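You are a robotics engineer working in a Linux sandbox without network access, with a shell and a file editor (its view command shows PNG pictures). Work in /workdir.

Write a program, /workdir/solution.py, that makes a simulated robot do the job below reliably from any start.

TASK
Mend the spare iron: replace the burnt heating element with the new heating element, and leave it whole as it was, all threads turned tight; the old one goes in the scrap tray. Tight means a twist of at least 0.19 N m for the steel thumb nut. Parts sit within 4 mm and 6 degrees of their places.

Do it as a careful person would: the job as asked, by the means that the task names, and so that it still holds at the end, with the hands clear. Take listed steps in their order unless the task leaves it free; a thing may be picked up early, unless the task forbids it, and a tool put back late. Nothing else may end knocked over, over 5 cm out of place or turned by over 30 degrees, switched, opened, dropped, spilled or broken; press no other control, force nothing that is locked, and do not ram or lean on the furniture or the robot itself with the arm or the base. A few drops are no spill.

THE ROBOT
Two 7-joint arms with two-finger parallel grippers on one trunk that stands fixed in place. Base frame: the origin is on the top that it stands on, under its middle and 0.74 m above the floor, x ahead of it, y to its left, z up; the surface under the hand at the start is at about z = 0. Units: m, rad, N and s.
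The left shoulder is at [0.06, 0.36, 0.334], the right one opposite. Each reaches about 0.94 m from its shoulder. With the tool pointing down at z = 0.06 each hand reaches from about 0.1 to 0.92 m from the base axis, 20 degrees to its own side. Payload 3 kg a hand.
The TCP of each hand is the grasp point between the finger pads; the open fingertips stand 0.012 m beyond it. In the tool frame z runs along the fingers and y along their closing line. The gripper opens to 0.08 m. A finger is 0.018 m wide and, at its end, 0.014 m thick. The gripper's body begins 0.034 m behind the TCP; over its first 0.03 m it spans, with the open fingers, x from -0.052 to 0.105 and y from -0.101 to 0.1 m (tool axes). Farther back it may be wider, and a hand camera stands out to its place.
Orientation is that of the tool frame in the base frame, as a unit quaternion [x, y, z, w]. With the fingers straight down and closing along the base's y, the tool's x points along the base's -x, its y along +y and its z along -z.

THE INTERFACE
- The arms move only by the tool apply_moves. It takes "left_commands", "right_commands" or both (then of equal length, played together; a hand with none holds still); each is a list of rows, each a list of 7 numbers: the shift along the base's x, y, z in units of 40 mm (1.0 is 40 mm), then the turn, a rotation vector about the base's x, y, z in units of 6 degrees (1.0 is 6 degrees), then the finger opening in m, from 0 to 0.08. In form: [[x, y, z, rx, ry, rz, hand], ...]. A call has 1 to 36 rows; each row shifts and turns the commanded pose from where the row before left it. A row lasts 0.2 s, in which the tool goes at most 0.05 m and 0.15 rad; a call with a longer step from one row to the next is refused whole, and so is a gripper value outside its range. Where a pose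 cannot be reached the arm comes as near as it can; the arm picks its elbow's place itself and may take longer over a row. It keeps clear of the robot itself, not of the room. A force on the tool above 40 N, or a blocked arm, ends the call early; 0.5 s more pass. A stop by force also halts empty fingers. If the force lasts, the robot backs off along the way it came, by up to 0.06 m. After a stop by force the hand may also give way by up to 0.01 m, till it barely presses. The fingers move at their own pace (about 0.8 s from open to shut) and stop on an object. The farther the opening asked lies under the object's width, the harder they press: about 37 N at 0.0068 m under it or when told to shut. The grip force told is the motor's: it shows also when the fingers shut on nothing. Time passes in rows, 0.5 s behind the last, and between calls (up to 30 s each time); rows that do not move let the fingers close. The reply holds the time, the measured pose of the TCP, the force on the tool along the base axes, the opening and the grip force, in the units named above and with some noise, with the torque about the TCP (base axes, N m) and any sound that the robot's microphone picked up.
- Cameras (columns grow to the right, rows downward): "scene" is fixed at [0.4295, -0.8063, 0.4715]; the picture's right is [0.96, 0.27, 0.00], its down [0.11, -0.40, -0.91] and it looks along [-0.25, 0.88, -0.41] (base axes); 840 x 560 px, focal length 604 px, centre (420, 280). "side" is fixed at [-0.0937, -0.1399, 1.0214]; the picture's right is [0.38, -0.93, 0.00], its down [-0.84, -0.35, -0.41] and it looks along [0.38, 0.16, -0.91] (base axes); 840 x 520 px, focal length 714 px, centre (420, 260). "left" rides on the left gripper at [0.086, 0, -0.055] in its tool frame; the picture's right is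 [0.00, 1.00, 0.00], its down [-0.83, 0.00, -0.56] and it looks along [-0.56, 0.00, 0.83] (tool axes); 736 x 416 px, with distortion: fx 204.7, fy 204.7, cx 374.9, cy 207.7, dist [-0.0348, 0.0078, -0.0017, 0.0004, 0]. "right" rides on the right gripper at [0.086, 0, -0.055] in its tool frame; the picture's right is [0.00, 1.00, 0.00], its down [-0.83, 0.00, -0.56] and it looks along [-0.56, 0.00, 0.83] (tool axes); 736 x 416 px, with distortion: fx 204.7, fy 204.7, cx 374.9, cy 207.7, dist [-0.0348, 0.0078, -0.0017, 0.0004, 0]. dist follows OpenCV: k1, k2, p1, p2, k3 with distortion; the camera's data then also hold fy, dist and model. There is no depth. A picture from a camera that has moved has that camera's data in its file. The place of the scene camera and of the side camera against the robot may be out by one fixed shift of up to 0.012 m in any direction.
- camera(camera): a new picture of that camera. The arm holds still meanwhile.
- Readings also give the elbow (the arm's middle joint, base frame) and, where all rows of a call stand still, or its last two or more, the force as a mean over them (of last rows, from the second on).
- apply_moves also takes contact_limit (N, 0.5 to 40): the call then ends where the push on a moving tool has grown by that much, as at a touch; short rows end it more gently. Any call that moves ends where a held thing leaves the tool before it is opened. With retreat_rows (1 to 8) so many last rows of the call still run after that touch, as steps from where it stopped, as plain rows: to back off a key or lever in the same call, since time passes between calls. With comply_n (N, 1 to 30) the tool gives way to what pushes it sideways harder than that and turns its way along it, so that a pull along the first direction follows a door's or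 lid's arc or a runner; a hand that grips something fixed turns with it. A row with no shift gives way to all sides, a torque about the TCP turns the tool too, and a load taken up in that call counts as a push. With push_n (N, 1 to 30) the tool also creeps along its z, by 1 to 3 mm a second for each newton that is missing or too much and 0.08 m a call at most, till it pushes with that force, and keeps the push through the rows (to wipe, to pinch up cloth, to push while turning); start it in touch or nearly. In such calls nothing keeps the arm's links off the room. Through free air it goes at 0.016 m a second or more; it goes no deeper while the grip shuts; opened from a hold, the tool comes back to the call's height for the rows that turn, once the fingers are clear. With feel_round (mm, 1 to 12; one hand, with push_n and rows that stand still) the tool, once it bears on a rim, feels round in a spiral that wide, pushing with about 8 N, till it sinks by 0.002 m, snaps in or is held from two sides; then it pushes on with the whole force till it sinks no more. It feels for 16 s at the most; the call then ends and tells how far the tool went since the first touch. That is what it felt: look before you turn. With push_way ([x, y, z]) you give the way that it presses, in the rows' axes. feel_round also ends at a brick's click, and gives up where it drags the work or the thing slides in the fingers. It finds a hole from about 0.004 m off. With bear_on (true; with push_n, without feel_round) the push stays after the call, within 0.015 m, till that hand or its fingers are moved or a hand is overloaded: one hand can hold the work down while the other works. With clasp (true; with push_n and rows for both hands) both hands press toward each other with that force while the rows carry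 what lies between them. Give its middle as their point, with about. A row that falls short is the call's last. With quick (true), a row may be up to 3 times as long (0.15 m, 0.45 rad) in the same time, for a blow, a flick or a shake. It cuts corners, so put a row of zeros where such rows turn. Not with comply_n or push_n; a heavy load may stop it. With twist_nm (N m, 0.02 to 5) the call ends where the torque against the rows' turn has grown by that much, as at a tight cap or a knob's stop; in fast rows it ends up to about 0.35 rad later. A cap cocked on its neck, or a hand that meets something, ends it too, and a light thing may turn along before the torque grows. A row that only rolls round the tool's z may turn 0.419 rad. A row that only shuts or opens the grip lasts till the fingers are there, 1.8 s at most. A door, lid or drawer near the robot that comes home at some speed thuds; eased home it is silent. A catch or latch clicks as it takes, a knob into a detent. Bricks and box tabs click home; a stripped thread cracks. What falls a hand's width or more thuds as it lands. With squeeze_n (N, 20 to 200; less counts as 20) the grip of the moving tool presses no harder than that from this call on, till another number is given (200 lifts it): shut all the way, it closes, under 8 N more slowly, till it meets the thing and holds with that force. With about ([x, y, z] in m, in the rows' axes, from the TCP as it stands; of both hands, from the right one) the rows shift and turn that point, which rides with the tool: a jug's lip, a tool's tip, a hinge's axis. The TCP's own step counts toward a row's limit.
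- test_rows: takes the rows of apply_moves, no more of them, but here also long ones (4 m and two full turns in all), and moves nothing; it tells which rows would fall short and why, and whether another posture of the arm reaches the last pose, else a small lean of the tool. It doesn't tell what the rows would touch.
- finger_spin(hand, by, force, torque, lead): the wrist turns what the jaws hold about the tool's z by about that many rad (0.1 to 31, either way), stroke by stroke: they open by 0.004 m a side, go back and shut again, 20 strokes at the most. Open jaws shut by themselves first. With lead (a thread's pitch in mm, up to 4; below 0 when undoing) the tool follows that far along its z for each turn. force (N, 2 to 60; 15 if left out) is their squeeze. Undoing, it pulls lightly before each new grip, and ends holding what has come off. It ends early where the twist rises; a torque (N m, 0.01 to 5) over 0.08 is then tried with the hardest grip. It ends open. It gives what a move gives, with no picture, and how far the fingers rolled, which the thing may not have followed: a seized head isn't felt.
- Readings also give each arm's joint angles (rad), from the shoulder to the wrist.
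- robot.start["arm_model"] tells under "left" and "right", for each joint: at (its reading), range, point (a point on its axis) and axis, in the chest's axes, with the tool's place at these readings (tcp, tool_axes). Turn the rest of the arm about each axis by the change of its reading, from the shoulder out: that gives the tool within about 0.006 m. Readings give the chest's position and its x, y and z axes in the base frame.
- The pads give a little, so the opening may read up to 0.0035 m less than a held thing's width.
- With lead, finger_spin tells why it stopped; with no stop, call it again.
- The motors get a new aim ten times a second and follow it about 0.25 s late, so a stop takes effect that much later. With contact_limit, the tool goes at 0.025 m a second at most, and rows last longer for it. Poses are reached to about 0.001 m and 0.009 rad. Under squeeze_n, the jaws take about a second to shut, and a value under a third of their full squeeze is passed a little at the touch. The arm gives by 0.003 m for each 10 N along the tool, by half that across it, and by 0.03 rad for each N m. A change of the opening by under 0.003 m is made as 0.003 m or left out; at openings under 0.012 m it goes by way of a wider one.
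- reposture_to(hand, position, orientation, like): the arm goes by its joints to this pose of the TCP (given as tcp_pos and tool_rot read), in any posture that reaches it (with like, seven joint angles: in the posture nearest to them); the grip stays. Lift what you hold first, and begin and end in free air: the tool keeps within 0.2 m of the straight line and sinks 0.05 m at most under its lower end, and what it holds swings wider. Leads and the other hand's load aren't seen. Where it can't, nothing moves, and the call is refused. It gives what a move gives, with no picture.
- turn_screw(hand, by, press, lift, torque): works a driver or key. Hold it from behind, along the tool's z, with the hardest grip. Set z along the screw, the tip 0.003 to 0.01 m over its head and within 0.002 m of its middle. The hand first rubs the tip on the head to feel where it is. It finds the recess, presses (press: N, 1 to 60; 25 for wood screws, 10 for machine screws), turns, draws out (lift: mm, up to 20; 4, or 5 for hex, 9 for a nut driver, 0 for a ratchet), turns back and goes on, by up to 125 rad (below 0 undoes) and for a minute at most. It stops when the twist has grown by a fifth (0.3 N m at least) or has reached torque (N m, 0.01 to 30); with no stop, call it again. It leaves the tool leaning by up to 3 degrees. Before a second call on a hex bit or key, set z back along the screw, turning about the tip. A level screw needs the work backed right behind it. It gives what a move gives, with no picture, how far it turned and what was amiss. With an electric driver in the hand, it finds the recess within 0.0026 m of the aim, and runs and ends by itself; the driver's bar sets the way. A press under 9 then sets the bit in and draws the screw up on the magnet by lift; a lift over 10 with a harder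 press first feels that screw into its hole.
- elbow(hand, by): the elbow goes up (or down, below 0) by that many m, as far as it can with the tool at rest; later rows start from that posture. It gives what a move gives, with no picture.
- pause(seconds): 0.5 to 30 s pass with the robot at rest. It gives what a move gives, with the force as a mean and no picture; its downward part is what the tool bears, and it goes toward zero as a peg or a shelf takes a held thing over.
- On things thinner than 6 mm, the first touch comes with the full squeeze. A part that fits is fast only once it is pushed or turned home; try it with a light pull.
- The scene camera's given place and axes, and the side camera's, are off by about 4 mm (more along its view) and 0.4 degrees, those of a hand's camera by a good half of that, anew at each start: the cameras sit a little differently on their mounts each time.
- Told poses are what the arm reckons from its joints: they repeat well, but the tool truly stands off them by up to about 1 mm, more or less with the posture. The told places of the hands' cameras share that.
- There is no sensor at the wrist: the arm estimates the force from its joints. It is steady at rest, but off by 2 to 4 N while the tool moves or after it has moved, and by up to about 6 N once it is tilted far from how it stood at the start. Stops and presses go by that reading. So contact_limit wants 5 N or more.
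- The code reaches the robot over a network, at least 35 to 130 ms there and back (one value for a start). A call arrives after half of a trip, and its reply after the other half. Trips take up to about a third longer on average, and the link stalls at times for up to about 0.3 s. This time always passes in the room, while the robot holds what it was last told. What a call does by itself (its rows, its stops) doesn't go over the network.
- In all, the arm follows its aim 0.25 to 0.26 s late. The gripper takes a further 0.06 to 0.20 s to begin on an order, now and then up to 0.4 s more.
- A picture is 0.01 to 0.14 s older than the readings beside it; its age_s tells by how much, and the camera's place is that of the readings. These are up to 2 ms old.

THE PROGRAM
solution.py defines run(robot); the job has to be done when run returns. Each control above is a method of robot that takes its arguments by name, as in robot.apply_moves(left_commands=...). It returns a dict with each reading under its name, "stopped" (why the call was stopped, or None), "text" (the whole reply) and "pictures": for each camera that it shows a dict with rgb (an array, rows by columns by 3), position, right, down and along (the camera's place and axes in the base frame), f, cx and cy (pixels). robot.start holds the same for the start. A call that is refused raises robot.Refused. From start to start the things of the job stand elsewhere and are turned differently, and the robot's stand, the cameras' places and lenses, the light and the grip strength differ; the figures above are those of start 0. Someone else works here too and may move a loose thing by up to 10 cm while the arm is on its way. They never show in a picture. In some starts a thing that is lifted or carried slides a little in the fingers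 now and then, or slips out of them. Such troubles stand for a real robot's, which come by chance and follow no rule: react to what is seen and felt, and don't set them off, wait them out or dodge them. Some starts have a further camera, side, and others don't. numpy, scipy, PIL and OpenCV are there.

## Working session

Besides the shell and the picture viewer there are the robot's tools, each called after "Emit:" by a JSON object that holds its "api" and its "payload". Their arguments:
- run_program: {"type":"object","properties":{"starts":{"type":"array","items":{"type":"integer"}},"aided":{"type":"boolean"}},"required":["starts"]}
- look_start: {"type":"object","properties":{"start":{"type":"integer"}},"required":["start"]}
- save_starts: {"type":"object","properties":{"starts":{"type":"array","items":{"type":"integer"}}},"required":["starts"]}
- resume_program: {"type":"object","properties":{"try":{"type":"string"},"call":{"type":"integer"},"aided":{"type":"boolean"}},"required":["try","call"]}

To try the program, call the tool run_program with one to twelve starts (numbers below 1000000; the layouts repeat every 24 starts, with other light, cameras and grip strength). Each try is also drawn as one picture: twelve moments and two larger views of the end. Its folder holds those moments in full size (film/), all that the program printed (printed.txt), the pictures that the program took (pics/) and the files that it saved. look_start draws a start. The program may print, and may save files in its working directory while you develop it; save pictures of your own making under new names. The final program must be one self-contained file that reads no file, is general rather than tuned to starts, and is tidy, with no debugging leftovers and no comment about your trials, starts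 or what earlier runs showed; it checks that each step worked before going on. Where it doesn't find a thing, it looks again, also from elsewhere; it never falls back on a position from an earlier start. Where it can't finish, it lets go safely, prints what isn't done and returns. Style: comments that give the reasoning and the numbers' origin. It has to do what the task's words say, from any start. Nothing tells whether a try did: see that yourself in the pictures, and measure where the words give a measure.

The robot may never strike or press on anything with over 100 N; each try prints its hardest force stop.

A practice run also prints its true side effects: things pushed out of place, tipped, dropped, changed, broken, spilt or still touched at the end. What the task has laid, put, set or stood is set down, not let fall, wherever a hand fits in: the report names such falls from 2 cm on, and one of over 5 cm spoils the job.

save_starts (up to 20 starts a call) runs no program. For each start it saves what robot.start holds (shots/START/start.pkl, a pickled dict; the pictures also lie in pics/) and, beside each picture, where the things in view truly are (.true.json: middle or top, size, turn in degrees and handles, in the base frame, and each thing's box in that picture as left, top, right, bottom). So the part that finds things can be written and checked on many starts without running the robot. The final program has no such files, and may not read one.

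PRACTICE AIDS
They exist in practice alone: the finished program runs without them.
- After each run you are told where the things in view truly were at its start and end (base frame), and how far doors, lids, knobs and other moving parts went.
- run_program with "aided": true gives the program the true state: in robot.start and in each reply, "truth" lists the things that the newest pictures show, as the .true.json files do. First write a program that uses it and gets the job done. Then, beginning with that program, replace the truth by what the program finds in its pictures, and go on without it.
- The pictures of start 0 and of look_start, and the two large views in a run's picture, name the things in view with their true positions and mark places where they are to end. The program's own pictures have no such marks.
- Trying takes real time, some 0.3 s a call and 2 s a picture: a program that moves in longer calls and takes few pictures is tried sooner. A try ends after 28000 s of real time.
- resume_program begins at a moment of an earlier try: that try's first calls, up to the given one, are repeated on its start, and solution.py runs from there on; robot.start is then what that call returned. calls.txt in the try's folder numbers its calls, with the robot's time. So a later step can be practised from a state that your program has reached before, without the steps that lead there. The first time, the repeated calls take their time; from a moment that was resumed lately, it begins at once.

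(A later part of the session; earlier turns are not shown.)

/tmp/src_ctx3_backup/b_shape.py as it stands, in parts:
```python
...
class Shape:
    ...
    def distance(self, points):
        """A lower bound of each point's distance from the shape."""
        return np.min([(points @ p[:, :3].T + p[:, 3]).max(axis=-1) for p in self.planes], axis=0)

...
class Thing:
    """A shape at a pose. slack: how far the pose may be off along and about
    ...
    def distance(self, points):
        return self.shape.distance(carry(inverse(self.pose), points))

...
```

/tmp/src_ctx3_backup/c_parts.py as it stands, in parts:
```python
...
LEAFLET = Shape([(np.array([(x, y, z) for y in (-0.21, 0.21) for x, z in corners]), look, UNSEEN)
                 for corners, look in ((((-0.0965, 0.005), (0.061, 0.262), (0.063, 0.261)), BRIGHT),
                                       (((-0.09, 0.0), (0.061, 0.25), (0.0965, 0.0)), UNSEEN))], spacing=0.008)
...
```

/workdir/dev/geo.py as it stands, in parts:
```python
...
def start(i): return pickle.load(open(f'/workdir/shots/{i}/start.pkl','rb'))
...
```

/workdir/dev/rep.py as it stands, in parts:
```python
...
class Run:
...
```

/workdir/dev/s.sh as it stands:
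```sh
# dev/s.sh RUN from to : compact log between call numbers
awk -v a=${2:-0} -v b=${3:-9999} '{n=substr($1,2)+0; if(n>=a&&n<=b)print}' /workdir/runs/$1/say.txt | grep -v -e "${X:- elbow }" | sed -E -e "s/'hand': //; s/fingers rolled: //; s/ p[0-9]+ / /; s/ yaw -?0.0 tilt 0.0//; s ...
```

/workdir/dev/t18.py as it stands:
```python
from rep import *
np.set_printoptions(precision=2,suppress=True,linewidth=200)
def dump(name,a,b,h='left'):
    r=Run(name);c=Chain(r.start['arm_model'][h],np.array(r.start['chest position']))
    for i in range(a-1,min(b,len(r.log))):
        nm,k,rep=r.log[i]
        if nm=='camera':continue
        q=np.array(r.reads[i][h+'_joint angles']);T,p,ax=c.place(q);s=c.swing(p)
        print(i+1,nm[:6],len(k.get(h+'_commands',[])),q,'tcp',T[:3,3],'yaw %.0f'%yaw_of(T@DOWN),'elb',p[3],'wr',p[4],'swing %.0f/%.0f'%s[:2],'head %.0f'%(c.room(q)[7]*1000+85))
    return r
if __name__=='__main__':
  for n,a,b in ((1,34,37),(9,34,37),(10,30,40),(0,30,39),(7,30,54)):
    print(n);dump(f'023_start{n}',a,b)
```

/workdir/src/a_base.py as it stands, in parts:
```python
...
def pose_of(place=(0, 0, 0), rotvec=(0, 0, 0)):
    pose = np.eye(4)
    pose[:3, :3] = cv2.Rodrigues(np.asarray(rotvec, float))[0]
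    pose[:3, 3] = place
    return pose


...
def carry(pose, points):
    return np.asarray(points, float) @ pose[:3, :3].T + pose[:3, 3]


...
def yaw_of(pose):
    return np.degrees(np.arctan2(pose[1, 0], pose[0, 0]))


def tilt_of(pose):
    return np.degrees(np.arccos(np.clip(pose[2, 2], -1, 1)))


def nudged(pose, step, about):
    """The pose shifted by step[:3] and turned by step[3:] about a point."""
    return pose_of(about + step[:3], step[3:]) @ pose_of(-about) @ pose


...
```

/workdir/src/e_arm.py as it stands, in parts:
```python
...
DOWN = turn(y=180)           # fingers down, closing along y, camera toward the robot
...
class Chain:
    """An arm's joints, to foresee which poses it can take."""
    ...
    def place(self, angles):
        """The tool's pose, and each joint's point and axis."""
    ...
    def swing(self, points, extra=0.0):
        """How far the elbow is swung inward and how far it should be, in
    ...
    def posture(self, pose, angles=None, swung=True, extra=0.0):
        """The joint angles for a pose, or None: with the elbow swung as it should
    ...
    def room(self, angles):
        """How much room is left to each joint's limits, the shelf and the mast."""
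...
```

```bash
cd /workdir/dev; X=NOPE sh s.sh 024_start0 318 362 | cut -c1-150; python3 - <<'E'
from t18 import *
r=dump('024_start0',343,372)
E
```

```text
[321 1008s] elbow {left by: 0.017} p=[0.2346 -0.0508 0.1897] F=[-0.9 0.5 0.6] w=0.0325 STOP= 
[323 1010s] elbow {left by: 0.017} p=[0.2341 -0.0503 0.1902] F=[0.3 -0.9 1.2] w=0.0325 STOP= 
[325 1012s] track sole n2 m 0.89 s 797 at [233.7 -50.7 78.8] yaw 0.1 tilt 0.1 ERR [-0.3 -0.7 3.8] 0.1
[325 1012s] == bring cover cpu 32
[325 1012s] plan cover cpu 0.1 left grip [0]
[328 1018s] elbow {left by: -0.032} p=[0.4216 0.1966 0.1898] F=[-0.7 0.3 0.5] w=0.0494 STOP= 
[330 1021s] !! track: Astray the cover is not where it was
[330 1021s] == recover cover cpu 32
[332 1024s] elbow {left by: -0.059} p=[0.4661 0.2528 0.1006] F=[0.8 0.9 0.7] w=0.0675 STOP= 
[334 1026s] search span 0.15 n 83 cpu 2.0 match 0.56 seen 789 at [523.0 286.0 28.0] yaw -59 tilt 0
[334 1026s] found cover at [522.8 285.7 28.3] yaw -58.7 tilt 0.0 ERR [2.8 1.7 2.3] 1.3
[334 1026s] plan cover cpu 0.1 left grip [0]
[337 1033s] track cover n1 m 0.57 s 1000 at [520.1 284.2 28.2] yaw -59.4 tilt 0.0 ERR [0.1 0.2 2.2] 0.6
[340 1036s] track cover n2 m 0.39 s 1095 at [520.6 284.5 27.1] yaw -59.7 tilt 0.2 ERR [0.6 0.5 1.1] 0.3
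[344 1042s] weigh cover m 0.78 s 1059 w 0.031 slid [-0.4 0.1 0.7] [-0.0 -0.4 -0.2] at [520.6 284.4 76.6] yaw -59.6 tilt 0.1 ERR [0.6 0.4 0.6] 0.4
[346 1046s] elbow {left by: 0.089} p=[0.4281 0.1778 0.2097] F=[0.7 0.5 -1.3] w=0.031 STOP= 
[348 1049s] elbow {left by: 0.015} p=[0.2974 0.0306 0.21] F=[0.9 -0.4 -1.8] w=0.031 STOP= 
[350 1051s] elbow {left by: 0.059} p=[0.2661 -0.0043 0.2094] F=[-0.2 1.0 -1.9] w=0.031 STOP= left hand out of reach approached as far as the arm can: 
[352 1054s] elbow {left by: 0.091} p=[0.2328 -0.0418 0.2098] F=[0.5 1.7 -0.3] w=0.031 STOP= left hand out of reach approached as far as the arm can: r
[353 1054s] weigh cover m 0.79 s 1060 w 0.031 slid [-0.5 -0.1 0.8] [0.0 -0.4 -0.2] at [233.2 -47.0 185.3] yaw 0.3 tilt 0.3 ERR [0.2 1.0 0.3] 0.3
[353 1054s] track sole n1 m 0.87 s 97 at [233.1 -51.4 78.8] yaw -0.4 tilt 0.1 ERR [-0.9 -1.4 3.8] -0.4
[354 1055s] elbow {left by: 0.091} p=[0.2328 -0.0418 0.2098] F=[0.5 1.6 -0.4] w=0.031 STOP= left hand out of reach approached as far as the arm can: r
[356 1057s] elbow {left by: 0.089} p=[0.2329 -0.0417 0.2101] F=[0.8 0.9 0.1] w=0.031 STOP= left hand out of reach approached as far as the arm can: ro
[358 1059s] elbow {left by: 0.089} p=[0.2329 -0.0417 0.2006] F=[-0.2 0.3 -0.4] w=0.031 STOP= left hand out of reach approached as far as the arm can: 
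[360 1061s] elbow {left by: 0.077} p=[0.2331 -0.0418 0.1901] F=[-1.1 -0.1 -0.7] w=0.031 STOP= left hand out of reach approached as far as the arm can:
343 apply_ 7 [ 1.48  0.73 -1.23  2.41  1.08  0.78 -2.58] tcp [0.52 0.29 0.1 ] yaw -115 elb [0.16 0.14 0.55] wr [0.45 0.24 0.31] swing 39/44 head 125
345 apply_ 11 [ 2.27  0.89 -1.79  2.58  1.    1.11 -1.92] tcp [0.43 0.18 0.21] yaw -95 elb [-0.03  0.13  0.55] wr [0.34 0.15 0.42] swing 51/33 head 201
346 elbow 0 [ 2.5   0.46 -2.    2.63  0.6   0.81 -1.64] tcp [0.43 0.18 0.21] yaw -95 elb [0.02 0.23 0.63] wr [0.34 0.18 0.42] swing 25/34 head 135
347 apply_ 8 [ 2.81  0.74 -1.84  2.6   0.88  1.   -0.89] tcp [0.3  0.03 0.21] yaw -68 elb [-0.1   0.22  0.58] wr [0.21 0.06 0.42] swing 42/25 head 246
348 elbow 0 [ 2.84  0.69 -1.86  2.61  0.84  0.97 -0.86] tcp [0.3  0.03 0.21] yaw -68 elb [-0.09  0.23  0.59] wr [0.22 0.06 0.42] swing 39/26 head 239
349 apply_ 2 [ 2.85  0.78 -1.78  2.56  0.92  1.04 -0.69] tcp [ 0.27 -0.    0.21] yaw -62 elb [-0.12  0.22  0.57] wr [0.19 0.03 0.42] swing 45/25 head 265
350 elbow 0 [ 2.85  0.78 -1.78  2.56  0.92  1.04 -0.69] tcp [ 0.27 -0.    0.21] yaw -62 elb [-0.12  0.22  0.57] wr [0.19 0.03 0.42] swing 45/25 head 265
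351 apply_ 4 [ 2.86  0.91 -1.72  2.49  1.02  1.15 -0.52] tcp [ 0.23 -0.04  0.21] yaw -55 elb [-0.15  0.21  0.54] wr [ 0.15 -0.01  0.42] swing 53/25 head 288
352 elbow 0 [ 2.86  0.91 -1.72  2.49  1.02  1.14 -0.52] tcp [ 0.23 -0.04  0.21] yaw -55 elb [-0.15  0.21  0.54] wr [ 0.15 -0.01  0.42] swing 53/25 head 288
354 elbow 0 [ 2.86  0.91 -1.72  2.49  1.02  1.14 -0.52] tcp [ 0.23 -0.04  0.21] yaw -55 elb [-0.15  0.21  0.54] wr [ 0.15 -0.01  0.42] swing 53/25 head 288
355 apply_ 3 [ 2.85  0.9  -1.72  2.49  1.02  1.15 -0.53] tcp [ 0.23 -0.04  0.21] yaw -55 elb [-0.15  0.21  0.54] wr [ 0.15 -0.01  0.42] swing 53/25 head 286
356 elbow 0 [ 2.85  0.9  -1.72  2.49  1.02  1.15 -0.53] tcp [ 0.23 -0.04  0.21] yaw -55 elb [-0.15  0.21  0.54] wr [ 0.15 -0.01  0.42] swing 53/25 head 286
357 apply_ 2 [ 2.84  0.9  -1.7   2.49  1.04  1.13 -0.54] tcp [ 0.23 -0.04  0.2 ] yaw -56 elb [-0.15  0.21  0.54] wr [ 0.15 -0.01  0.41] swing 52/25 head 294
358 elbow 0 [ 2.85  0.85 -1.7   2.5   1.    1.09 -0.52] tcp [ 0.23 -0.04  0.2 ] yaw -55 elb [-0.14  0.22  0.55] wr [ 0.16 -0.    0.41] swing 49/25 head 291
359 apply_ 2 [ 2.83  0.84 -1.67  2.5   1.02  1.07 -0.52] tcp [ 0.23 -0.04  0.19] yaw -55 elb [-0.14  0.21  0.55] wr [ 0.16 -0.    0.4 ] swing 49/25 head 297
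360 elbow 0 [ 2.85  0.73 -1.67  2.51  0.94  0.98 -0.47] tcp [ 0.23 -0.04  0.19] yaw -55 elb [-0.11  0.22  0.57] wr [ 0.16 -0.    0.4 ] swing 43/25 head 287
361 apply_ 7 [ 2.8   0.72 -1.58  2.52  0.99  0.91 -0.5 ] tcp [ 0.23 -0.04  0.17] yaw -56 elb [-0.11  0.21  0.57] wr [ 0.15 -0.    0.37] swing 42/25 head 301
362 apply_ 10 [ 2.77  0.72 -1.53  2.52  1.    0.89 -0.5 ] tcp [ 0.23 -0.04  0.15] yaw -56 elb [-0.11  0.21  0.57] wr [ 0.15 -0.    0.36] swing 41/25 head 304
363 apply_ 7 [ 2.74  0.71 -1.49  2.52  1.02  0.87 -0.5 ] tcp [ 0.23 -0.04  0.15] yaw -55 elb [-0.1   0.2   0.57] wr [ 0.15 -0.    0.35] swing 41/25 head 301
364 apply_ 5 [ 2.74  0.71 -1.49  2.52  1.01  0.87 -0.5 ] tcp [ 0.23 -0.04  0.15] yaw -55 elb [-0.1   0.2   0.57] wr [ 0.15 -0.    0.35] swing 41/25 head 300
365 apply_ 5 [ 2.68  0.71 -1.4   2.52  1.06  0.82 -0.52] tcp [ 0.23 -0.04  0.13] yaw -55 elb [-0.1   0.19  0.57] wr [ 0.15 -0.01  0.33] swing 40/25 head 296
366 elbow 0 [ 2.59  0.46 -1.32  2.55  0.81  0.65 -0.37] tcp [ 0.23 -0.04  0.12] yaw -55 elb [-0.03  0.21  0.61] wr [0.16 0.01 0.33] swing 26/25 head 220
367 apply_ 17 [ 2.33  0.55 -1.    2.51  0.99  0.56 -0.49] tcp [ 0.23 -0.04  0.07] yaw -55 elb [-0.03  0.16  0.58] wr [ 0.15 -0.    0.28] swing 27/25 head 226
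369 apply_ 4 [ 2.33  0.55 -1.    2.51  0.99  0.56 -0.49] tcp [ 0.23 -0.04  0.07] yaw -55 elb [-0.03  0.16  0.58] wr [ 0.15 -0.    0.28] swing 27/25 head 226
370 apply_ 4 [ 2.5   0.48 -1.22  2.54  0.85  0.61 -0.4 ] tcp [ 0.23 -0.04  0.11] yaw -55 elb [-0.03  0.2   0.6 ] wr [0.16 0.   0.32] swing 26/25 head 219
372 apply_ 2 [ 2.79  0.45 -1.56  2.55  0.7   0.72 -0.3 ] tcp [ 0.23 -0.04  0.16] yaw -55 elb [-0.04  0.24  0.62] wr [0.16 0.01 0.37] swing 26/25 head 224
```

```bash
cd /workdir/dev; python3 - <<'E'
from t18 import *
for s in (0,1,6,7,9,14):
    r=Run(f'024_start{s}')
    for h in('left','right'):
        Q=np.array([x[h+'_joint angles'] for x in r.reads])
        fl=[i+1 for i in range(4,len(Q)) if (Q[i,1]>0)!=(Q[i-1,1]>0)]
        print(s,h,'flips at',fl,'q2 max',Q[5:,1].max(),'q1',Q[5:,0].min(),Q[5:,0].max(),'q3',Q[5:,2].min(),Q[5:,2].max())
        if h=='left' and fl: keep=(s,fl[0]);dump(f'024_start{s}',fl[0]-3,fl[0]+1)
print(np.array(r.start['arm_model']['left']['range']).T)
E
```

```text
0 left flips at [249] q2 max 1.126 q1 -1.868 2.861 q3 -2.225 2.409
246 apply_ 3 [-0.27 -0.49  1.47  2.52  0.7   0.81  0.66] tcp [ 0.23 -0.05  0.19] yaw -0 elb [-0.05  0.24  0.62] wr [0.17 0.   0.4 ] swing 28/25 head 238
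248 apply_ 4 [-0.27 -0.49  1.47  2.52  0.7   0.81  0.66] tcp [ 0.23 -0.05  0.19] yaw -0 elb [-0.05  0.24  0.62] wr [0.17 0.   0.4 ] swing 28/25 head 238
249 apply_ 24 [ 0.85  1.04  0.58  1.26 -0.67  1.02 -0.69] tcp [ 0.32 -0.34  0.08] yaw -128 elb [0.23 0.1  0.43] wr [ 0.3  -0.26  0.29] swing -28/25 head 239
0 right flips at [] q2 max -0.546 q1 -0.513 -0.511 q3 -0.44 -0.438
1 left flips at [] q2 max -0.192 q1 -1.857 -0.11 q3 0.777 2.52
1 right flips at [] q2 max -0.55 q1 -0.511 -0.508 q3 -0.443 -0.44
6 left flips at [] q2 max -0.133 q1 -2.154 -0.11 q3 -0.44 2.382
6 right flips at [] q2 max -0.244 q1 -1.747 -0.066 q3 -0.459 2.002
7 left flips at [] q2 max -0.269 q1 -1.808 -0.117 q3 0.504 2.84
7 right flips at [] q2 max -0.552 q1 -0.504 -0.503 q3 -0.449 -0.447
9 left flips at [] q2 max -0.213 q1 -1.96 -0.11 q3 0.878 2.772
9 right flips at [] q2 max -0.545 q1 -0.508 -0.506 q3 -0.44 -0.438
14 left flips at [] q2 max -0.171 q1 -2.016 -0.108 q3 -0.443 2.428
14 right flips at [] q2 max -0.257 q1 -1.803 0.387 q3 -0.454 2.236
[[-2.86 -1.73 -2.86  0.1  -2.86 -0.58 -3.65]
 [ 2.86  1.73  2.86  3.04  2.86  3.12  2.08]]
```

```bash
cd /workdir/dev; X=NOPE sh s.sh 024_start9 243 256 | cut -c1-230; python3 - <<'E'
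from t18 import *
r=dump('024_start9',246,256)
c=Chain(r.start['arm_model']['left'],np.array(r.start['chest position']))
def rows(r,n,h='left'):
    st=r.reads[n-2];P=pose_of(st[h+'_tcp_pos'],Rotation.from_quat(st[h+'_tool_rot']).as_rotvec());q=np.array(st[h+'_joint angles'])
    for row in r.log[n-1][1][h+'_commands']:
        d=np.r_[np.array(row[:3])*.04,np.radians(np.array(row[3:6])*6)];P=nudged(P,d,P[:3,3]);q=c.posture(P,q,swung=False);T,p,ax=c.place(q)
        print('   ',P[:3,3],'yaw %.0f tilt %.0f'%(yaw_of(P@DOWN),180-tilt_of(P)),q,'sw %.0f'%c.swing(p)[0],'mast %.0f'%(c.room(q)[8]*1000+98),'elb',p[3],'wr',p[4],'cam',carry(P,[.105,0,-.06]))
rows(r,256)
r=Run('024_start0');print(r.log[248][2]['text'][-300:]);rows(r,249)
E
```

```text
[244 968s] track sole n2 m 0.86 s 795 at [234.0 -99.5 78.9] yaw 0.2 tilt 0.0 ERR [0.0 -0.5 3.9] 0.2
[244 968s] == bring new element cpu 28
[244 968s] plan new element cpu 0.3 left grip [12]
[248 978s] track new element n1 m 0.66 s 809 at [310.1 -297.4 17.6] yaw -87.2 tilt 1.7 ERR [1.1 0.6 -1.4] -1.2
[251 982s] track new element n2 m 0.65 s 664 at [309.7 -298.2 19.2] yaw -86.6 tilt 0.3 ERR [0.7 -0.2 0.2] -0.6
[255 987s] weigh new element m 0.74 s 652 w 0.0696 slid [0.2 0.0 0.1] [0.1 -3.2 0.0] at [309.4 -298.4 73.0] yaw -86.5 tilt 2.8 ERR [1.4 -0.4 4.0] 0.5
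[256 990s] {} p=[0.3515 -0.2893 0.0854] F=[1.5 -0.4 -3.3] w=0.0696 STOP= left hand out of reach approached as far as the arm can: row 6 (row 6: the arm would meet the oth
[256 990s] !! bring: Trouble the left hand did not get to [ 0.333 -0.286 0.085] 
[256 990s] END last fit [(np.float64(0.74) 652)] cpu 29 real 1481
246 apply_ 24 [-1.54 -0.68  2.63  1.61 -0.06  0.81 -1.71] tcp [ 0.38 -0.28  0.19] yaw -169 elb [0.09 0.1  0.53] wr [ 0.27 -0.21  0.38] swing 18/25 head 171
247 apply_ 8 [-1.47 -0.94  2.52  1.55  0.16  0.69 -1.91] tcp [ 0.38 -0.29  0.09] yaw -176 elb [0.08 0.06 0.47] wr [ 0.27 -0.22  0.27] swing 28/25 head 229
249 apply_ 3 [-1.5  -0.98  2.55  1.53  0.18  0.64 -1.93] tcp [ 0.38 -0.29  0.07] yaw -177 elb [0.08 0.06 0.45] wr [ 0.28 -0.22  0.25] swing 28/25 head 238
250 apply_ 8 [-1.52 -1.04  2.58  1.49  0.2   0.62 -1.92] tcp [ 0.38 -0.29  0.04] yaw -177 elb [0.09 0.05 0.43] wr [ 0.28 -0.22  0.22] swing 28/25 head 254
252 apply_ 3 [-1.53 -1.03  2.59  1.49  0.21  0.63 -1.93] tcp [ 0.38 -0.29  0.04] yaw -176 elb [0.09 0.05 0.44] wr [ 0.28 -0.22  0.22] swing 27/25 head 251
253 apply_ 4 [-1.53 -1.03  2.59  1.49  0.21  0.63 -1.93] tcp [ 0.38 -0.29  0.04] yaw -176 elb [0.09 0.05 0.44] wr [ 0.28 -0.22  0.22] swing 27/25 head 252
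254 apply_ 7 [-1.5  -0.94  2.55  1.53  0.2   0.68 -1.94] tcp [ 0.38 -0.29  0.09] yaw -176 elb [0.08 0.06 0.47] wr [ 0.28 -0.22  0.27] swing 27/25 head 228
256 apply_ 8 [-1.66 -0.9   2.77  1.42  0.02  0.95 -1.31] tcp [ 0.35 -0.29  0.08] yaw -145 elb [0.11 0.07 0.47] wr [ 0.27 -0.24  0.29] swing 16/25 head 219
    [ 0.38 -0.29  0.09] yaw -170 tilt 19 [-1.48 -0.95  2.54  1.51  0.22  0.74 -1.85] sw 28 mast 112 elb [0.08 0.06 0.46] wr [ 0.27 -0.22  0.27] cam [ 0.46 -0.28  0.18]
    [ 0.37 -0.29  0.09] yaw -164 tilt 18 [-1.47 -0.95  2.52  1.49  0.25  0.79 -1.76] sw 28 mast 110 elb [0.08 0.06 0.46] wr [ 0.27 -0.23  0.28] cam [ 0.45 -0.27  0.18]
    [ 0.37 -0.29  0.09] yaw -158 tilt 17 [-1.47 -0.96  2.51  1.47  0.27  0.85 -1.66] sw 29 mast 107 elb [0.08 0.06 0.46] wr [ 0.27 -0.23  0.28] cam [ 0.44 -0.26  0.17]
    [ 0.36 -0.29  0.09] yaw -152 tilt 17 [-1.46 -0.97  2.5   1.45  0.3   0.9  -1.57] sw 30 mast 105 elb [0.08 0.06 0.46] wr [ 0.26 -0.24  0.28] cam [ 0.43 -0.25  0.17]
    [ 0.35 -0.29  0.09] yaw -146 tilt 16 [-1.45 -0.99  2.49  1.42  0.32  0.96 -1.47] sw 30 mast 103 elb [0.07 0.06 0.45] wr [ 0.26 -0.24  0.29] cam [ 0.42 -0.24  0.17]
    [ 0.35 -0.29  0.09] yaw -140 tilt 16 [-1.45 -1.    2.48  1.4   0.34  1.02 -1.37] sw 31 mast 101 elb [0.07 0.06 0.45] wr [ 0.26 -0.25  0.29] cam [ 0.41 -0.23  0.17]
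    [ 0.34 -0.29  0.09] yaw -133 tilt 16 [-1.44 -1.01  2.47  1.37  0.36  1.07 -1.27] sw 32 mast 99 elb [0.07 0.05 0.45] wr [ 0.26 -0.26  0.29] cam [ 0.4  -0.23  0.17]
    [ 0.33 -0.29  0.09] yaw -127 tilt 17 [-1.44 -1.02  2.46  1.34  0.38  1.13 -1.17] sw 33 mast 98 elb [0.07 0.05 0.44] wr [ 0.26 -0.26  0.3 ] cam [ 0.38 -0.22  0.17]
les: [-0.511, -0.546, -0.44, 2.8, -0.29, 0.876, -0.007]
right_elbow: [-0.0448, -0.341, 0.6429]
left joints allow a turn about the tool's z of: [2.967, -2.967]
chest position: [-0.0001, 0.0001, 0.334]
chest axes: [[1.0, 0.0, 0.0], [0.0, 1.0, 0.0], [0.0, 0.0, 1.0]]
stops so far: 1, the hardest at 40 N
    [ 0.25 -0.06  0.19] yaw -8 tilt 0 [-0.39 -0.44  1.56  2.46  0.63  0.79  0.56] sw 25 mast 181 elb [-0.03  0.23  0.62] wr [ 0.18 -0.01  0.4 ] cam [ 0.15 -0.05  0.25]
    [ 0.26 -0.08  0.19] yaw -15 tilt 0 [-0.53 -0.4   1.67  2.41  0.58  0.78  0.46] sw 23 mast 190 elb [-0.01  0.22  0.62] wr [ 0.2  -0.02  0.4 ] cam [ 0.16 -0.05  0.25]
    [ 0.28 -0.09  0.19] yaw -23 tilt 0 [-0.67 -0.39  1.8   2.34  0.54  0.78  0.34] sw 22 mast 194 elb [0.   0.21 0.62] wr [ 0.21 -0.04  0.4 ] cam [ 0.18 -0.05  0.25]
    [ 0.29 -0.11  0.19] yaw -31 tilt 1 [-0.8  -0.41  1.9   2.28  0.53  0.8   0.21] sw 22 mast 188 elb [0.01 0.2  0.61] wr [ 0.22 -0.05  0.4 ] cam [ 0.2  -0.06  0.25]
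    [ 0.3  -0.12  0.19] yaw -38 tilt 1 [-0.9  -0.43  1.99  2.21  0.53  0.81  0.08] sw 23 mast 177 elb [0.02 0.19 0.61] wr [ 0.24 -0.07  0.4 ] cam [ 0.22 -0.06  0.25]
    [ 0.31 -0.14  0.19] yaw -46 tilt 1 [-0.99 -0.46  2.06  2.15  0.53  0.83 -0.05] sw 24 mast 168 elb [0.02 0.17 0.6 ] wr [ 0.25 -0.08  0.4 ] cam [ 0.24 -0.06  0.25]
    [ 0.32 -0.16  0.19] yaw -53 tilt 2 [-1.07 -0.5   2.12  2.08  0.53  0.85 -0.18] sw 24 mast 160 elb [0.03 0.16 0.59] wr [ 0.25 -0.1   0.4 ] cam [ 0.26 -0.07  0.25]
    [ 0.33 -0.17  0.19] yaw -61 tilt 2 [-1.13 -0.53  2.18  2.01  0.53  0.88 -0.3 ] sw 25 mast 153 elb [0.04 0.15 0.58] wr [ 0.26 -0.11  0.4 ] cam [ 0.28 -0.08  0.25]
    [ 0.33 -0.19  0.19] yaw -68 tilt 2 [-1.19 -0.56  2.23  1.94  0.52  0.9  -0.41] sw 25 mast 148 elb [0.04 0.14 0.57] wr [ 0.26 -0.13  0.4 ] cam [ 0.29 -0.09  0.25]
    [ 0.34 -0.21  0.19] yaw -76 tilt 2 [-1.24 -0.59  2.28  1.87  0.51  0.92 -0.52] sw 25 mast 143 elb [0.05 0.13 0.57] wr [ 0.27 -0.15  0.4 ] cam [ 0.31 -0.11  0.25]
    [ 0.34 -0.23  0.19] yaw -84 tilt 3 [-1.29 -0.63  2.32  1.8   0.5   0.94 -0.63] sw 26 mast 139 elb [0.05 0.12 0.56] wr [ 0.27 -0.16  0.4 ] cam [ 0.32 -0.12  0.25]
    [ 0.34 -0.24  0.19] yaw -91 tilt 3 [-1.33 -0.66  2.36  1.72  0.49  0.97 -0.73] sw 26 mast 135 elb [0.06 0.11 0.55] wr [ 0.27 -0.18  0.4 ] cam [ 0.34 -0.14  0.25]
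    [ 0.33 -0.26  0.19] yaw -99 tilt 3 [-1.36 -0.7   2.4   1.65  0.48  0.99 -0.83] sw 26 mast 132 elb [0.06 0.1  0.54] wr [ 0.27 -0.2   0.4 ] cam [ 0.35 -0.16  0.25]
    [ 0.33 -0.28  0.19] yaw -106 tilt 3 [-1.4  -0.73  2.44  1.56  0.46  1.02 -0.93] sw 26 mast 130 elb [0.07 0.1  0.53] wr [ 0.27 -0.22  0.4 ] cam [ 0.36 -0.18  0.25]
    [ 0.33 -0.3   0.19] yaw -114 tilt 4 [-1.43 -0.77  2.47  1.47  0.45  1.05 -1.02] sw 26 mast 128 elb [0.07 0.09 0.51] wr [ 0.26 -0.23  0.4 ] cam [ 0.36 -0.21  0.25]
    [ 0.32 -0.32  0.19] yaw -121 tilt 4 [-1.47 -0.82  2.51  1.37  0.43  1.09 -1.12] sw 26 mast 126 elb [0.08 0.08 0.5 ] wr [ 0.26 -0.25  0.4 ] cam [ 0.37 -0.24  0.26]
    [ 0.31 -0.34  0.19] yaw -129 tilt 4 [-1.5  -0.87  2.54  1.26  0.42  1.13 -1.21] sw 26 mast 125 elb [0.09 0.07 0.49] wr [ 0.26 -0.27  0.4 ] cam [ 0.38 -0.26  0.26]
    [ 0.31 -0.34  0.19] yaw -129 tilt 4 [-1.5  -0.87  2.54  1.26  0.42  1.13 -1.21] sw 26 mast 125 elb [0.09 0.07 0.49] wr [ 0.26 -0.27  0.4 ] cam [ 0.38 -0.26  0.26]
    [ 0.31 -0.34  0.16] yaw -129 tilt 4 [-1.51 -0.9   2.56  1.28  0.43  1.08 -1.21] sw 26 mast 121 elb [0.09 0.07 0.48] wr [ 0.26 -0.27  0.37] cam [ 0.38 -0.26  0.23]
    [ 0.31 -0.34  0.14] yaw -129 tilt 4 [-1.51 -0.94  2.57  1.28  0.44  1.04 -1.22] sw 26 mast 118 elb [0.09 0.06 0.46] wr [ 0.26 -0.27  0.34] cam [ 0.38 -0.26  0.2 ]
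    [ 0.31 -0.34  0.11] yaw -129 tilt 4 [-1.52 -0.98  2.59  1.28  0.46  1.   -1.22] sw 26 mast 115 elb [0.09 0.06 0.45] wr [ 0.26 -0.27  0.31] cam [ 0.38 -0.26  0.18]
    [ 0.31 -0.34  0.08] yaw -129 tilt 4 [-1.53 -1.02  2.6   1.27  0.47  0.97 -1.22] sw 26 mast 112 elb [0.09 0.05 0.44] wr [ 0.26 -0.27  0.29] cam [ 0.38 -0.26  0.15]
    [ 0.31 -0.34  0.08] yaw -129 tilt 4 [-1.53 -1.02  2.6   1.27  0.47  0.97 -1.22] sw 26 mast 112 elb [0.09 0.05 0.44] wr [ 0.26 -0.27  0.29] cam [ 0.38 -0.26  0.15]
    [ 0.31 -0.34  0.08] yaw -129 tilt 4 [-1.53 -1.02  2.6   1.27  0.47  0.97 -1.22] sw 26 mast 112 elb [0.09 0.05 0.44] wr [ 0.26 -0.27  0.29] cam [ 0.38 -0.26  0.15]
```

View /workdir/runs/024_start9/film.png

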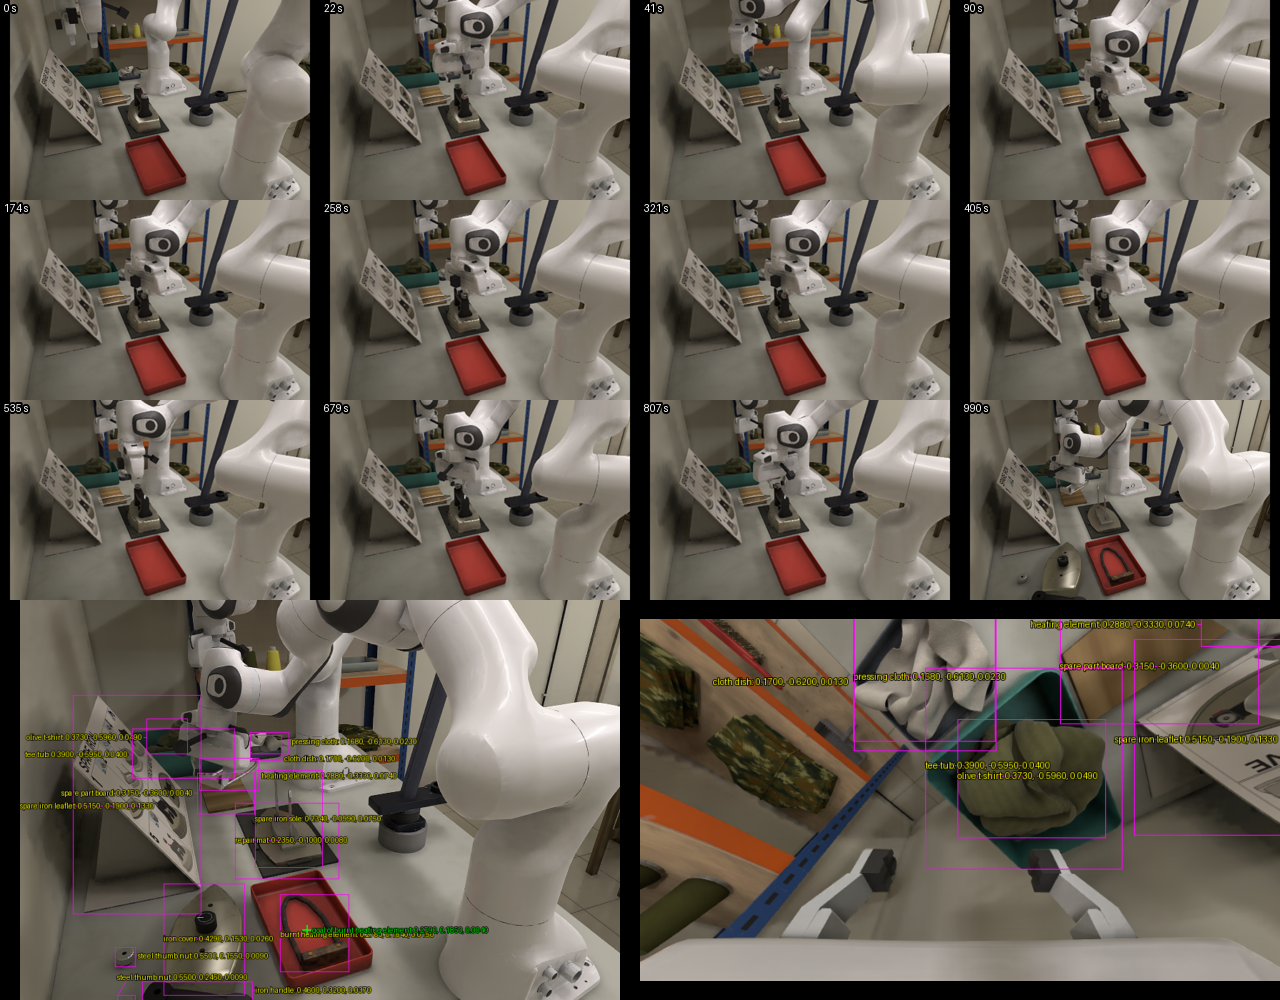

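```bash
cd /workdir/dev; grep -h leant ../runs/024_*/say.txt | cut -c1-220; echo; sh s.sh 024_start14 335 392; echo; sh s.sh 024_start0 578 613 | tail -12
```

```text
[167 p37 741s]    apply_moves {} p=[0.6143, 0.2304, 0.0673] F=[1.9, -0.1, 0.3] w=0.0242 STOP= the left forearm leant on something, up to 5 N
[170 p38 744s]    apply_moves {'contact_limit': 6} p=[0.6168, 0.2317, 0.0316] F=[0.7, 1.0, 0.5] w=0.0242 STOP=stopped in row 10 (left hand): the arm was blocked; the commanded pose the left forearm leant on something, up
[171 p38 746s]    apply_moves {'contact_limit': 6} p=[0.6154, 0.2312, 0.0192] F=[1.7, 1.5, 0.8] w=0.0242 STOP=stopped in row 7 (left hand): the force on the tool changed by as much the left forearm leant on something, up
[169 p38 851s]    apply_moves {'contact_limit': 6} p=[0.5499, 0.1546, 0.0161] F=[0.4, 0.7, 0.0] w=0.0244 STOP=stopped in row 8 (left hand): the force on the tool changed by as much the left forearm leant on something, up

[335 1001s] track new element n2 m 0.83 s 1165 at [346.7 -354.1 20.1] yaw -0.1 tilt 0.2 ERR [-0.3 0.9 1.1] -0.1
[339 1006s] weigh new element m 0.82 s 1171 w 0.0145 slid [0.0 0.1 -0.4] [0.0 0.0 0.1] at [347.1 -354.0 69.9] yaw -0.1 tilt 0.4 ERR [0.1 1.0 0.9] -0.1
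[341 1011s] weigh new element m 0.88 s 1147 w 0.0145 slid [-0.4 0.1 0.2] [0.4 0.5 0.0] at [284.1 -87.2 170.5] yaw 0.6 tilt 0.5 ERR [0.1 0.8 0.5] 0.6
[341 1011s] track sole n1 m 0.90 s 663 at [283.7 -99.8 78.7] yaw 0.2 tilt 0.1 ERR [-0.3 0.2 3.7] 0.2
[346 1023s] lower new element -> True over home -0.2
[347 1023s] weigh new element m 0.65 s 1175 w 0.0145 slid [-0.3 0.1 0.4] [0.3 0.6 0.1] at [283.7 -86.4 29.7] yaw -0.0 tilt 0.2 ERR [-0.3 1.6 0.7] -0.0
[350 1026s] track new element n1 m 0.79 s 967 at [284.0 -86.3 28.8] yaw -0.0 tilt 0.9 ERR [-0.0 1.7 -0.2] -0.0
[350 1026s] == locate_sole cpu 37
[356 1037s] track sole n2 m 0.90 s 789 at [283.5 -99.8 78.7] yaw 0.3 tilt 0.0 ERR [-0.5 0.2 3.7] 0.3
[356 1037s] == bring cover cpu 37
[356 1037s] plan cover cpu 0.1 left grip [0]
[361 1046s] track cover n1 m 0.81 s 1007 at [495.9 214.8 26.2] yaw -30.2 tilt 0.0 ERR [0.9 0.8 0.2] -0.2
[364 1050s] track cover n2 m 0.78 s 1088 at [495.7 215.0 26.4] yaw -30.1 tilt 0.1 ERR [0.7 1.0 0.4] -0.1
[368 1055s] weigh cover m 0.76 s 1048 w 0.0311 slid [0.4 -0.1 -0.1] [0.3 0.2 -0.3] at [495.0 215.6 75.9] yaw -30.0 tilt 0.1 ERR [-0.0 1.6 -0.1] -0.0
[372 1062s] weigh cover m 0.81 s 1040 w 0.0311 slid [0.4 -0.2 -0.2] [0.3 0.3 -0.4] at [282.8 -95.1 185.4] yaw 0.2 tilt 0.4 ERR [-0.2 0.9 0.4] 0.2
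[372 1062s] track sole n1 m 0.86 s 79 at [282.7 -96.7 78.7] yaw -0.7 tilt 0.0 ERR [-1.3 3.3 3.7] -0.7
[375 1069s] {contact_limit: 6} p=[0.2834 -0.0872 0.1606] F=[1.8 1.2 -1.1] w=0.0311 STOP=row 6 : changed by as much 
[376 1076s] {push_n: 8 feel_round: 3 push_way: [0 0 -1]} p=[0.2833 -0.0893 0.1448] F=[2.5 -0.5 0.1] w=0.0311 STOP=row 4 : it sank and bears again or is held from the left
[377 1077s] {contact_limit: 14} p=[0.2834 -0.0893 0.1441] F=[2.5 -0.3 0.1] w=0.0311 STOP=row 3 : changed by as much 
[378 1078s] {contact_limit: 14} p=[0.2836 -0.0893 0.1437] F=[2.2 -0.2 -0.3] w=0.0311 STOP=row 3 : changed by as much 
[379 1080s] {contact_limit: 14} p=[0.2834 -0.0896 0.1428] F=[2.9 -0.1 -0.7] w=0.0311 STOP=row 3 : changed by as much 
[379 1080s] lower cover -> False over home 75.0
[381 1082s] weigh cover m 0.75 s 1042 w 0.0311 slid [0.0 -0.2 -3.0] [0.3 0.7 -0.9] at [283.6 -94.1 187.2] yaw 0.6 tilt 0.2 ERR [-0.4 -0.1 0.2] 0.6
[383 1084s] weigh cover m 0.82 s 1041 w 0.0311 slid [0.7 -0.0 -2.9] [0.2 0.9 -0.6] at [282.1 -91.2 186.1] yaw -0.7 tilt 0.3 ERR [0.1 1.8 0.1] 0.3
[383 1084s] track sole n1 m 0.85 s 74 at [282.8 -99.0 78.7] yaw -0.2 tilt 0.0 ERR [-1.2 1.0 3.7] -0.2
[386 1090s] {contact_limit: 6} p=[0.2838 -0.091 0.1598] F=[2.9 2.0 0.6] w=0.0308 STOP=row 5 : changed by as much 
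[387 1093s] {push_n: 8 feel_round: 3 push_way: [0 0 -1]} p=[0.2831 -0.0921 0.1529] F=[3.2 -0.5 -0.5] w=0.0308 STOP=row 4 : it sank and bears again or is held from the lef
[388 1094s] {contact_limit: 14} p=[0.2839 -0.0958 0.1447] F=[4.6 -1.7 -1.0] w=0.0308 STOP=row 5 : changed by as much 
[389 1096s] {contact_limit: 14} p=[0.2844 -0.0964 0.142] F=[1.6 -3.0 -0.6] w=0.0308 STOP=row 4 : changed by as much 
[390 1097s] {contact_limit: 14} p=[0.2849 -0.0971 0.14] F=[3.8 -3.9 1.3] w=0.0308 STOP=row 4 : changed by as much 
[390 1097s] lower cover -> False over home 74.9
[392 1100s] search span 0.02 n 21 cpu 0.2 match 0.40 seen 872 at [-2.0 -3.0 30.0] yaw 125 tilt 159
[392 1100s] weigh cover m 0.40 s 872 w 0.0308 slid [-7.2 -0.5 6.0] [-0.5 20.6 1.4] at [283.6 -98.2 175.5] yaw -1.8 tilt 20.9 ERR [2.6 -3.2 -5.5] -4.8 Ttilt 23
[392 1100s] !! bring: Trouble the cover cant be set down as it sits in the fingers
[392 1100s] END last fit [(np.float64(0.28) 970)] cpu 38 real 1610

[589 1584s] plan rear nut cpu 0.1 left grip [0]
[592 1589s] track rear nut n1 m 0.70 s 217 at [356.2 101.0 8.5] ERR [0.2 -0.0 -0.5]
[595 1593s] track rear nut n2 m 0.76 s 310 at [356.0 101.1 8.5] ERR [-0.0 0.1 -0.5]
[599 1598s] weigh rear nut m 0.82 s 313 w 0.025 slid [0.1 -0.0 -0.1] [0.0 -0.0 -0.0] at [356.4 100.9 58.5] yaw 0.0 tilt 0.1 ERR [0.4 -0.1 -0.5]
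[605 1605s] {} p=[0.242 0.0119 0.1789] F=[0.3 0.7 1.0] w=0.025 STOP= left hand out of reach approached as far as the arm can: row 1 (row 1: the arm would meet the robots 
[607 1606s] weigh rear nut m 0.77 s 314 w 0.025 slid [0.4 0.0 -0.2] [0.0 -0.0 -0.0] at [241.5 11.8 171.0] yaw 0.2 tilt 0.0 ERR [0.5 -0.2 0.0]
[607 1606s] track sole n1 m 0.85 s 240 at [235.9 -51.9 78.8] yaw 0.9 tilt 0.1 ERR [-0.1 0.1 4.8] -0.1
[609 1608s] {} p=[0.2419 0.0119 0.1788] F=[0.2 0.7 0.9] w=0.025 STOP= left hand out of reach approached as far as the arm can: row 1 (row 1: the arm would meet the robots
[611 1610s] {contact_limit: 6} p=[0.2407 0.0104 0.1741] F=[0.6 0.1 1.2] w=0.025 STOP= left hand out of reach approached as far as the arm can: row 2 (row 2: the arm would
[613 1612s] {contact_limit: 6} p=[0.2407 0.0103 0.1742] F=[0.5 0.1 1.1] w=0.025 STOP= left hand out of reach approached as far as the arm can: row 1 (row 1: the arm would
[613 1612s] !! lower: Trouble the left hand did not get to [0.235 0.006 0.162] 
[613 1612s] END last fit [(np.float64(0.85) 240)] cpu 42 real 2473
```

```bash
cd /workdir/dev; python3 - <<'E'
from t18 import *
import os
bad=[];good=[];D=[]
for d in sorted(glob.glob('/workdir/runs/02[34]_*')):
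    nm=os.path.basename(d)
    if not os.path.exists(d+'/log.pkl'): continue
    r=Run(nm);C={h:Chain(r.start['arm_model'][h],np.array(r.start['chest position'])) for h in('left','right')}
    for i,(n,k,rep) in enumerate(r.log):
        if n=='camera' or i<5:continue
        h=k.get('hand') or ('left' if 'left_commands' in k else 'right');c=C[h]
        q=np.array(r.reads[i][h+'_joint angles']);T,p,ax=c.place(q)
        o=np.array([.06,-.36*c.side,.334])
        D.append((round(np.linalg.norm(p[4]-o),3),round(np.linalg.norm(p[6]-o),3),nm[2:],i+1,'meet' in rep['text']))
        if n=='elbow':
            q0=np.array(r.reads[i-1][h+'_joint angles']);dz=r.reads[i][h+'_elbow'][2]-r.reads[i-1][h+'_elbow'][2]
            (bad if 'out of reach' in rep['text'] else good).append((q0,k['by'],dz,nm,i+1,c.swing(c.place(q0)[1])[0],c.swing(p)[0]))
G=np.array([g[0] for g in good]);print(len(good),'good q range',G.min(0),G.max(0),'worst dz miss',max(abs(g[1]-g[2]) for g in good))
print('min swing of good',sorted(round(g[5]) for g in good)[:10])
for b in bad:
    if b[0][1]<0: print(b[0],'%.3f %.3f'%b[1:3],b[3][2:],b[4],'%.0f>%.0f'%b[5:])
print(sorted(D)[:14])
# leaflet touches
for nm,n in(('024_start9',169),('024_start14',167),('024_start14',171)):
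    r=Run(nm);c=Chain(r.start['arm_model']['left'],np.array(r.start['chest position']));q=np.array(r.reads[n-1]['left_joint angles']);T,p,ax=c.place(q)
    L=Thing(LEAFLET,np.array(r.states[0][2]['poses'][4]));pts=carry(L.pose,LEAFLET.points)
    for side in(0,.08,-.08):
        f=p[4]+np.linspace(0,.3,7)[:,None]*ax[4]*c.side+side*ax[5]
        print(nm,n,side,(np.linalg.norm(f[:,None]-pts,axis=2).min(1)*1000).round(),(L.distance(f)*1000).round(),ax[5])
E
sh s.sh 024_start6 30 130 | grep -E "stroke r|come" | cut -c1-120
```

```text
274 good q range [-2.03 -1.1  -2.15  1.47  0.11  0.35 -3.21] [2.85 1.   2.28 3.   1.24 1.43 1.98] worst dz miss 0.01213630763994511
min swing of good [4, 4, 4, 4, 4, 4, 5, 5, 5, 5]
[-1.43 -0.39  2.69  2.12  0.26  0.68 -0.87] -0.023 0.000 4_start7 111 10>10
[-1.42 -0.39  2.67  2.12  0.27  0.69 -2.21] -0.023 0.000 4_start7 117 10>10
[-1.56 -0.37  2.82  2.12  0.19  0.67 -3.05] -0.026 -0.000 4_start7 123 7>8
[-1.48 -0.38  2.74  2.12  0.22  0.68 -2.69] -0.025 0.000 4_start7 132 8>8
[-1.54 -0.37  2.8   2.12  0.2   0.67 -3.01] -0.025 0.000 4_start7 137 7>8
[-1.48 -0.38  2.74  2.12  0.22  0.68 -2.65] -0.025 0.000 4_start7 146 8>8
[-1.56 -0.37  2.82  2.12  0.18  0.68 -2.95] -0.026 -0.001 4_start7 155 7>8
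[-1.49 -0.38  2.75  2.12  0.22  0.69 -2.61] -0.025 0.000 4_start7 163 8>8
[-1.53 -0.37  2.79  2.12  0.19  0.68 -2.85] -0.025 -0.000 4_start7 169 7>8
[-1.49 -0.38  2.74  2.11  0.21  0.69 -2.66] -0.025 0.000 4_start7 178 8>8
[-1.55 -0.37  2.81  2.11  0.19  0.69 -2.9 ] -0.025 -0.001 4_start7 183 7>8
[-1.58 -0.36  2.84  2.12  0.16  0.68 -2.77] -0.026 -0.001 4_start7 190 6>8
[(np.float64(0.248), np.float64(0.314), '4_start9', 256, True), (np.float64(0.256), np.float64(0.274), '3_start7', 26, False), (np.float64(0.257), np.float64(0.274), '4_start7', 23, False), (np.float64(0.257), np.float64(0.274), '4_start7', 25, False), (np.float64(0.257), np.float64(0.275), '3_start7', 24, False), (np.float64(0.264), np.float64(0.292), '4_start0', 249, False), (np.float64(0.264), np.float64(0.33), '4_start9', 247, False), (np.float64(0.265), np.float64(0.29), '4_start0', 260, False), (np.float64(0.267), np.float64(0.294), '4_start9', 246, False), (np.float64(0.268), np.float64(0.297), '4_start0', 259, False), (np.float64(0.268), np.float64(0.301), '4_start0', 251, False), (np.float64(0.268), np.float64(0.334), '4_start9', 254, False), (np.float64(0.271), np.float64(0.307), '4_start0', 258, False), (np.float64(0.272), np.float64(0.286), '3_start1', 27, False)]
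024_start9 169 0 [123. 147. 180. 219. 262. 306. 351.] [100. 119. 165. 212. 258. 304. 351.] [-0.38  0.93 -0.  ]
024_start9 169 0.08 [200. 216. 241. 272. 308. 347. 388.] [173. 159. 192. 238. 284. 331. 377.] [-0.38  0.93 -0.  ]
024_start9 169 -0.08 [ 53.  93. 139. 186. 232. 278. 324.] [ 46.  92. 139. 185. 231. 278. 324.] [-0.38  0.93 -0.  ]
024_start14 167 0 [127. 151. 185. 225. 268. 313. 359.] [100. 124. 170. 217. 263. 310. 356.] [-0.4   0.91  0.  ]
024_start14 167 0.08 [203. 219. 245. 277. 313. 352. 394.] [174. 160. 196. 243. 290. 336. 383.] [-0.4   0.91  0.  ]
024_start14 167 -0.08 [ 57.  98. 144. 191. 239. 287. 334.] [ 51.  97. 144. 191. 237. 284. 330.] [-0.4   0.91  0.  ]
024_start14 171 0 [109. 126. 156. 194. 235. 279. 324.] [ 97.  95. 141. 186. 232. 278. 323.] [-0.45  0.9  -0.  ]
024_start14 171 0.08 [187. 198. 220. 249. 283. 321. 361.] [170. 155. 170. 215. 261. 306. 352.] [-0.45  0.9  -0.  ]
024_start14 171 -0.08 [ 32.  67. 112. 158. 203. 249. 296.] [ 25.  66. 112. 157. 203. 249. 294.] [-0.45  0.9  -0.  ]
[43 130s] stroke rear nut m 0.75 at [335.3 8.8 135.3] yaw 0.2 tilt 0.0 ERR [0.3 0.8 0.3] swing 37 yaw 75
[53 190s] stroke rear nut m 0.79 at [335.1 8.8 136.6] yaw 0.2 tilt 0.0 ERR [0.1 0.8 0.6] swing 37 yaw 75
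[63 249s] stroke rear nut m 0.79 at [334.9 9.3 137.9] yaw 0.2 tilt 0.0 ERR [-0.1 0.3 -0.1] swing 37 yaw 75
[73 308s] stroke rear nut m 0.81 at [334.9 9.2 139.2] yaw 0.2 tilt 0.0 ERR [-0.1 0.2 0.2] swing 37 yaw 76
[83 368s] stroke rear nut m 0.79 at [334.7 9.1 140.6] yaw 0.2 tilt 0.0 ERR [0.7 0.1 0.6] swing 37 yaw 82
[93 434s] stroke rear nut m 0.75 at [334.0 9.8 140.3] yaw 0.2 tilt 0.0 ERR [0.0 0.8 0.3] swing 37 yaw 82
[103 513s] stroke rear nut m 0.76 at [333.6 10.0 140.4] yaw 0.2 tilt 0.0 ERR [0.6 1.0 0.4] swing 37 yaw 86
[105 551s] finger_spin {left by: -2.0 lead: -1 torque: 0.6} p=[0.334 0.0105 0.1528] F=[2.3 2.7 -1.2] w=0.0244 STOP=it ha
```

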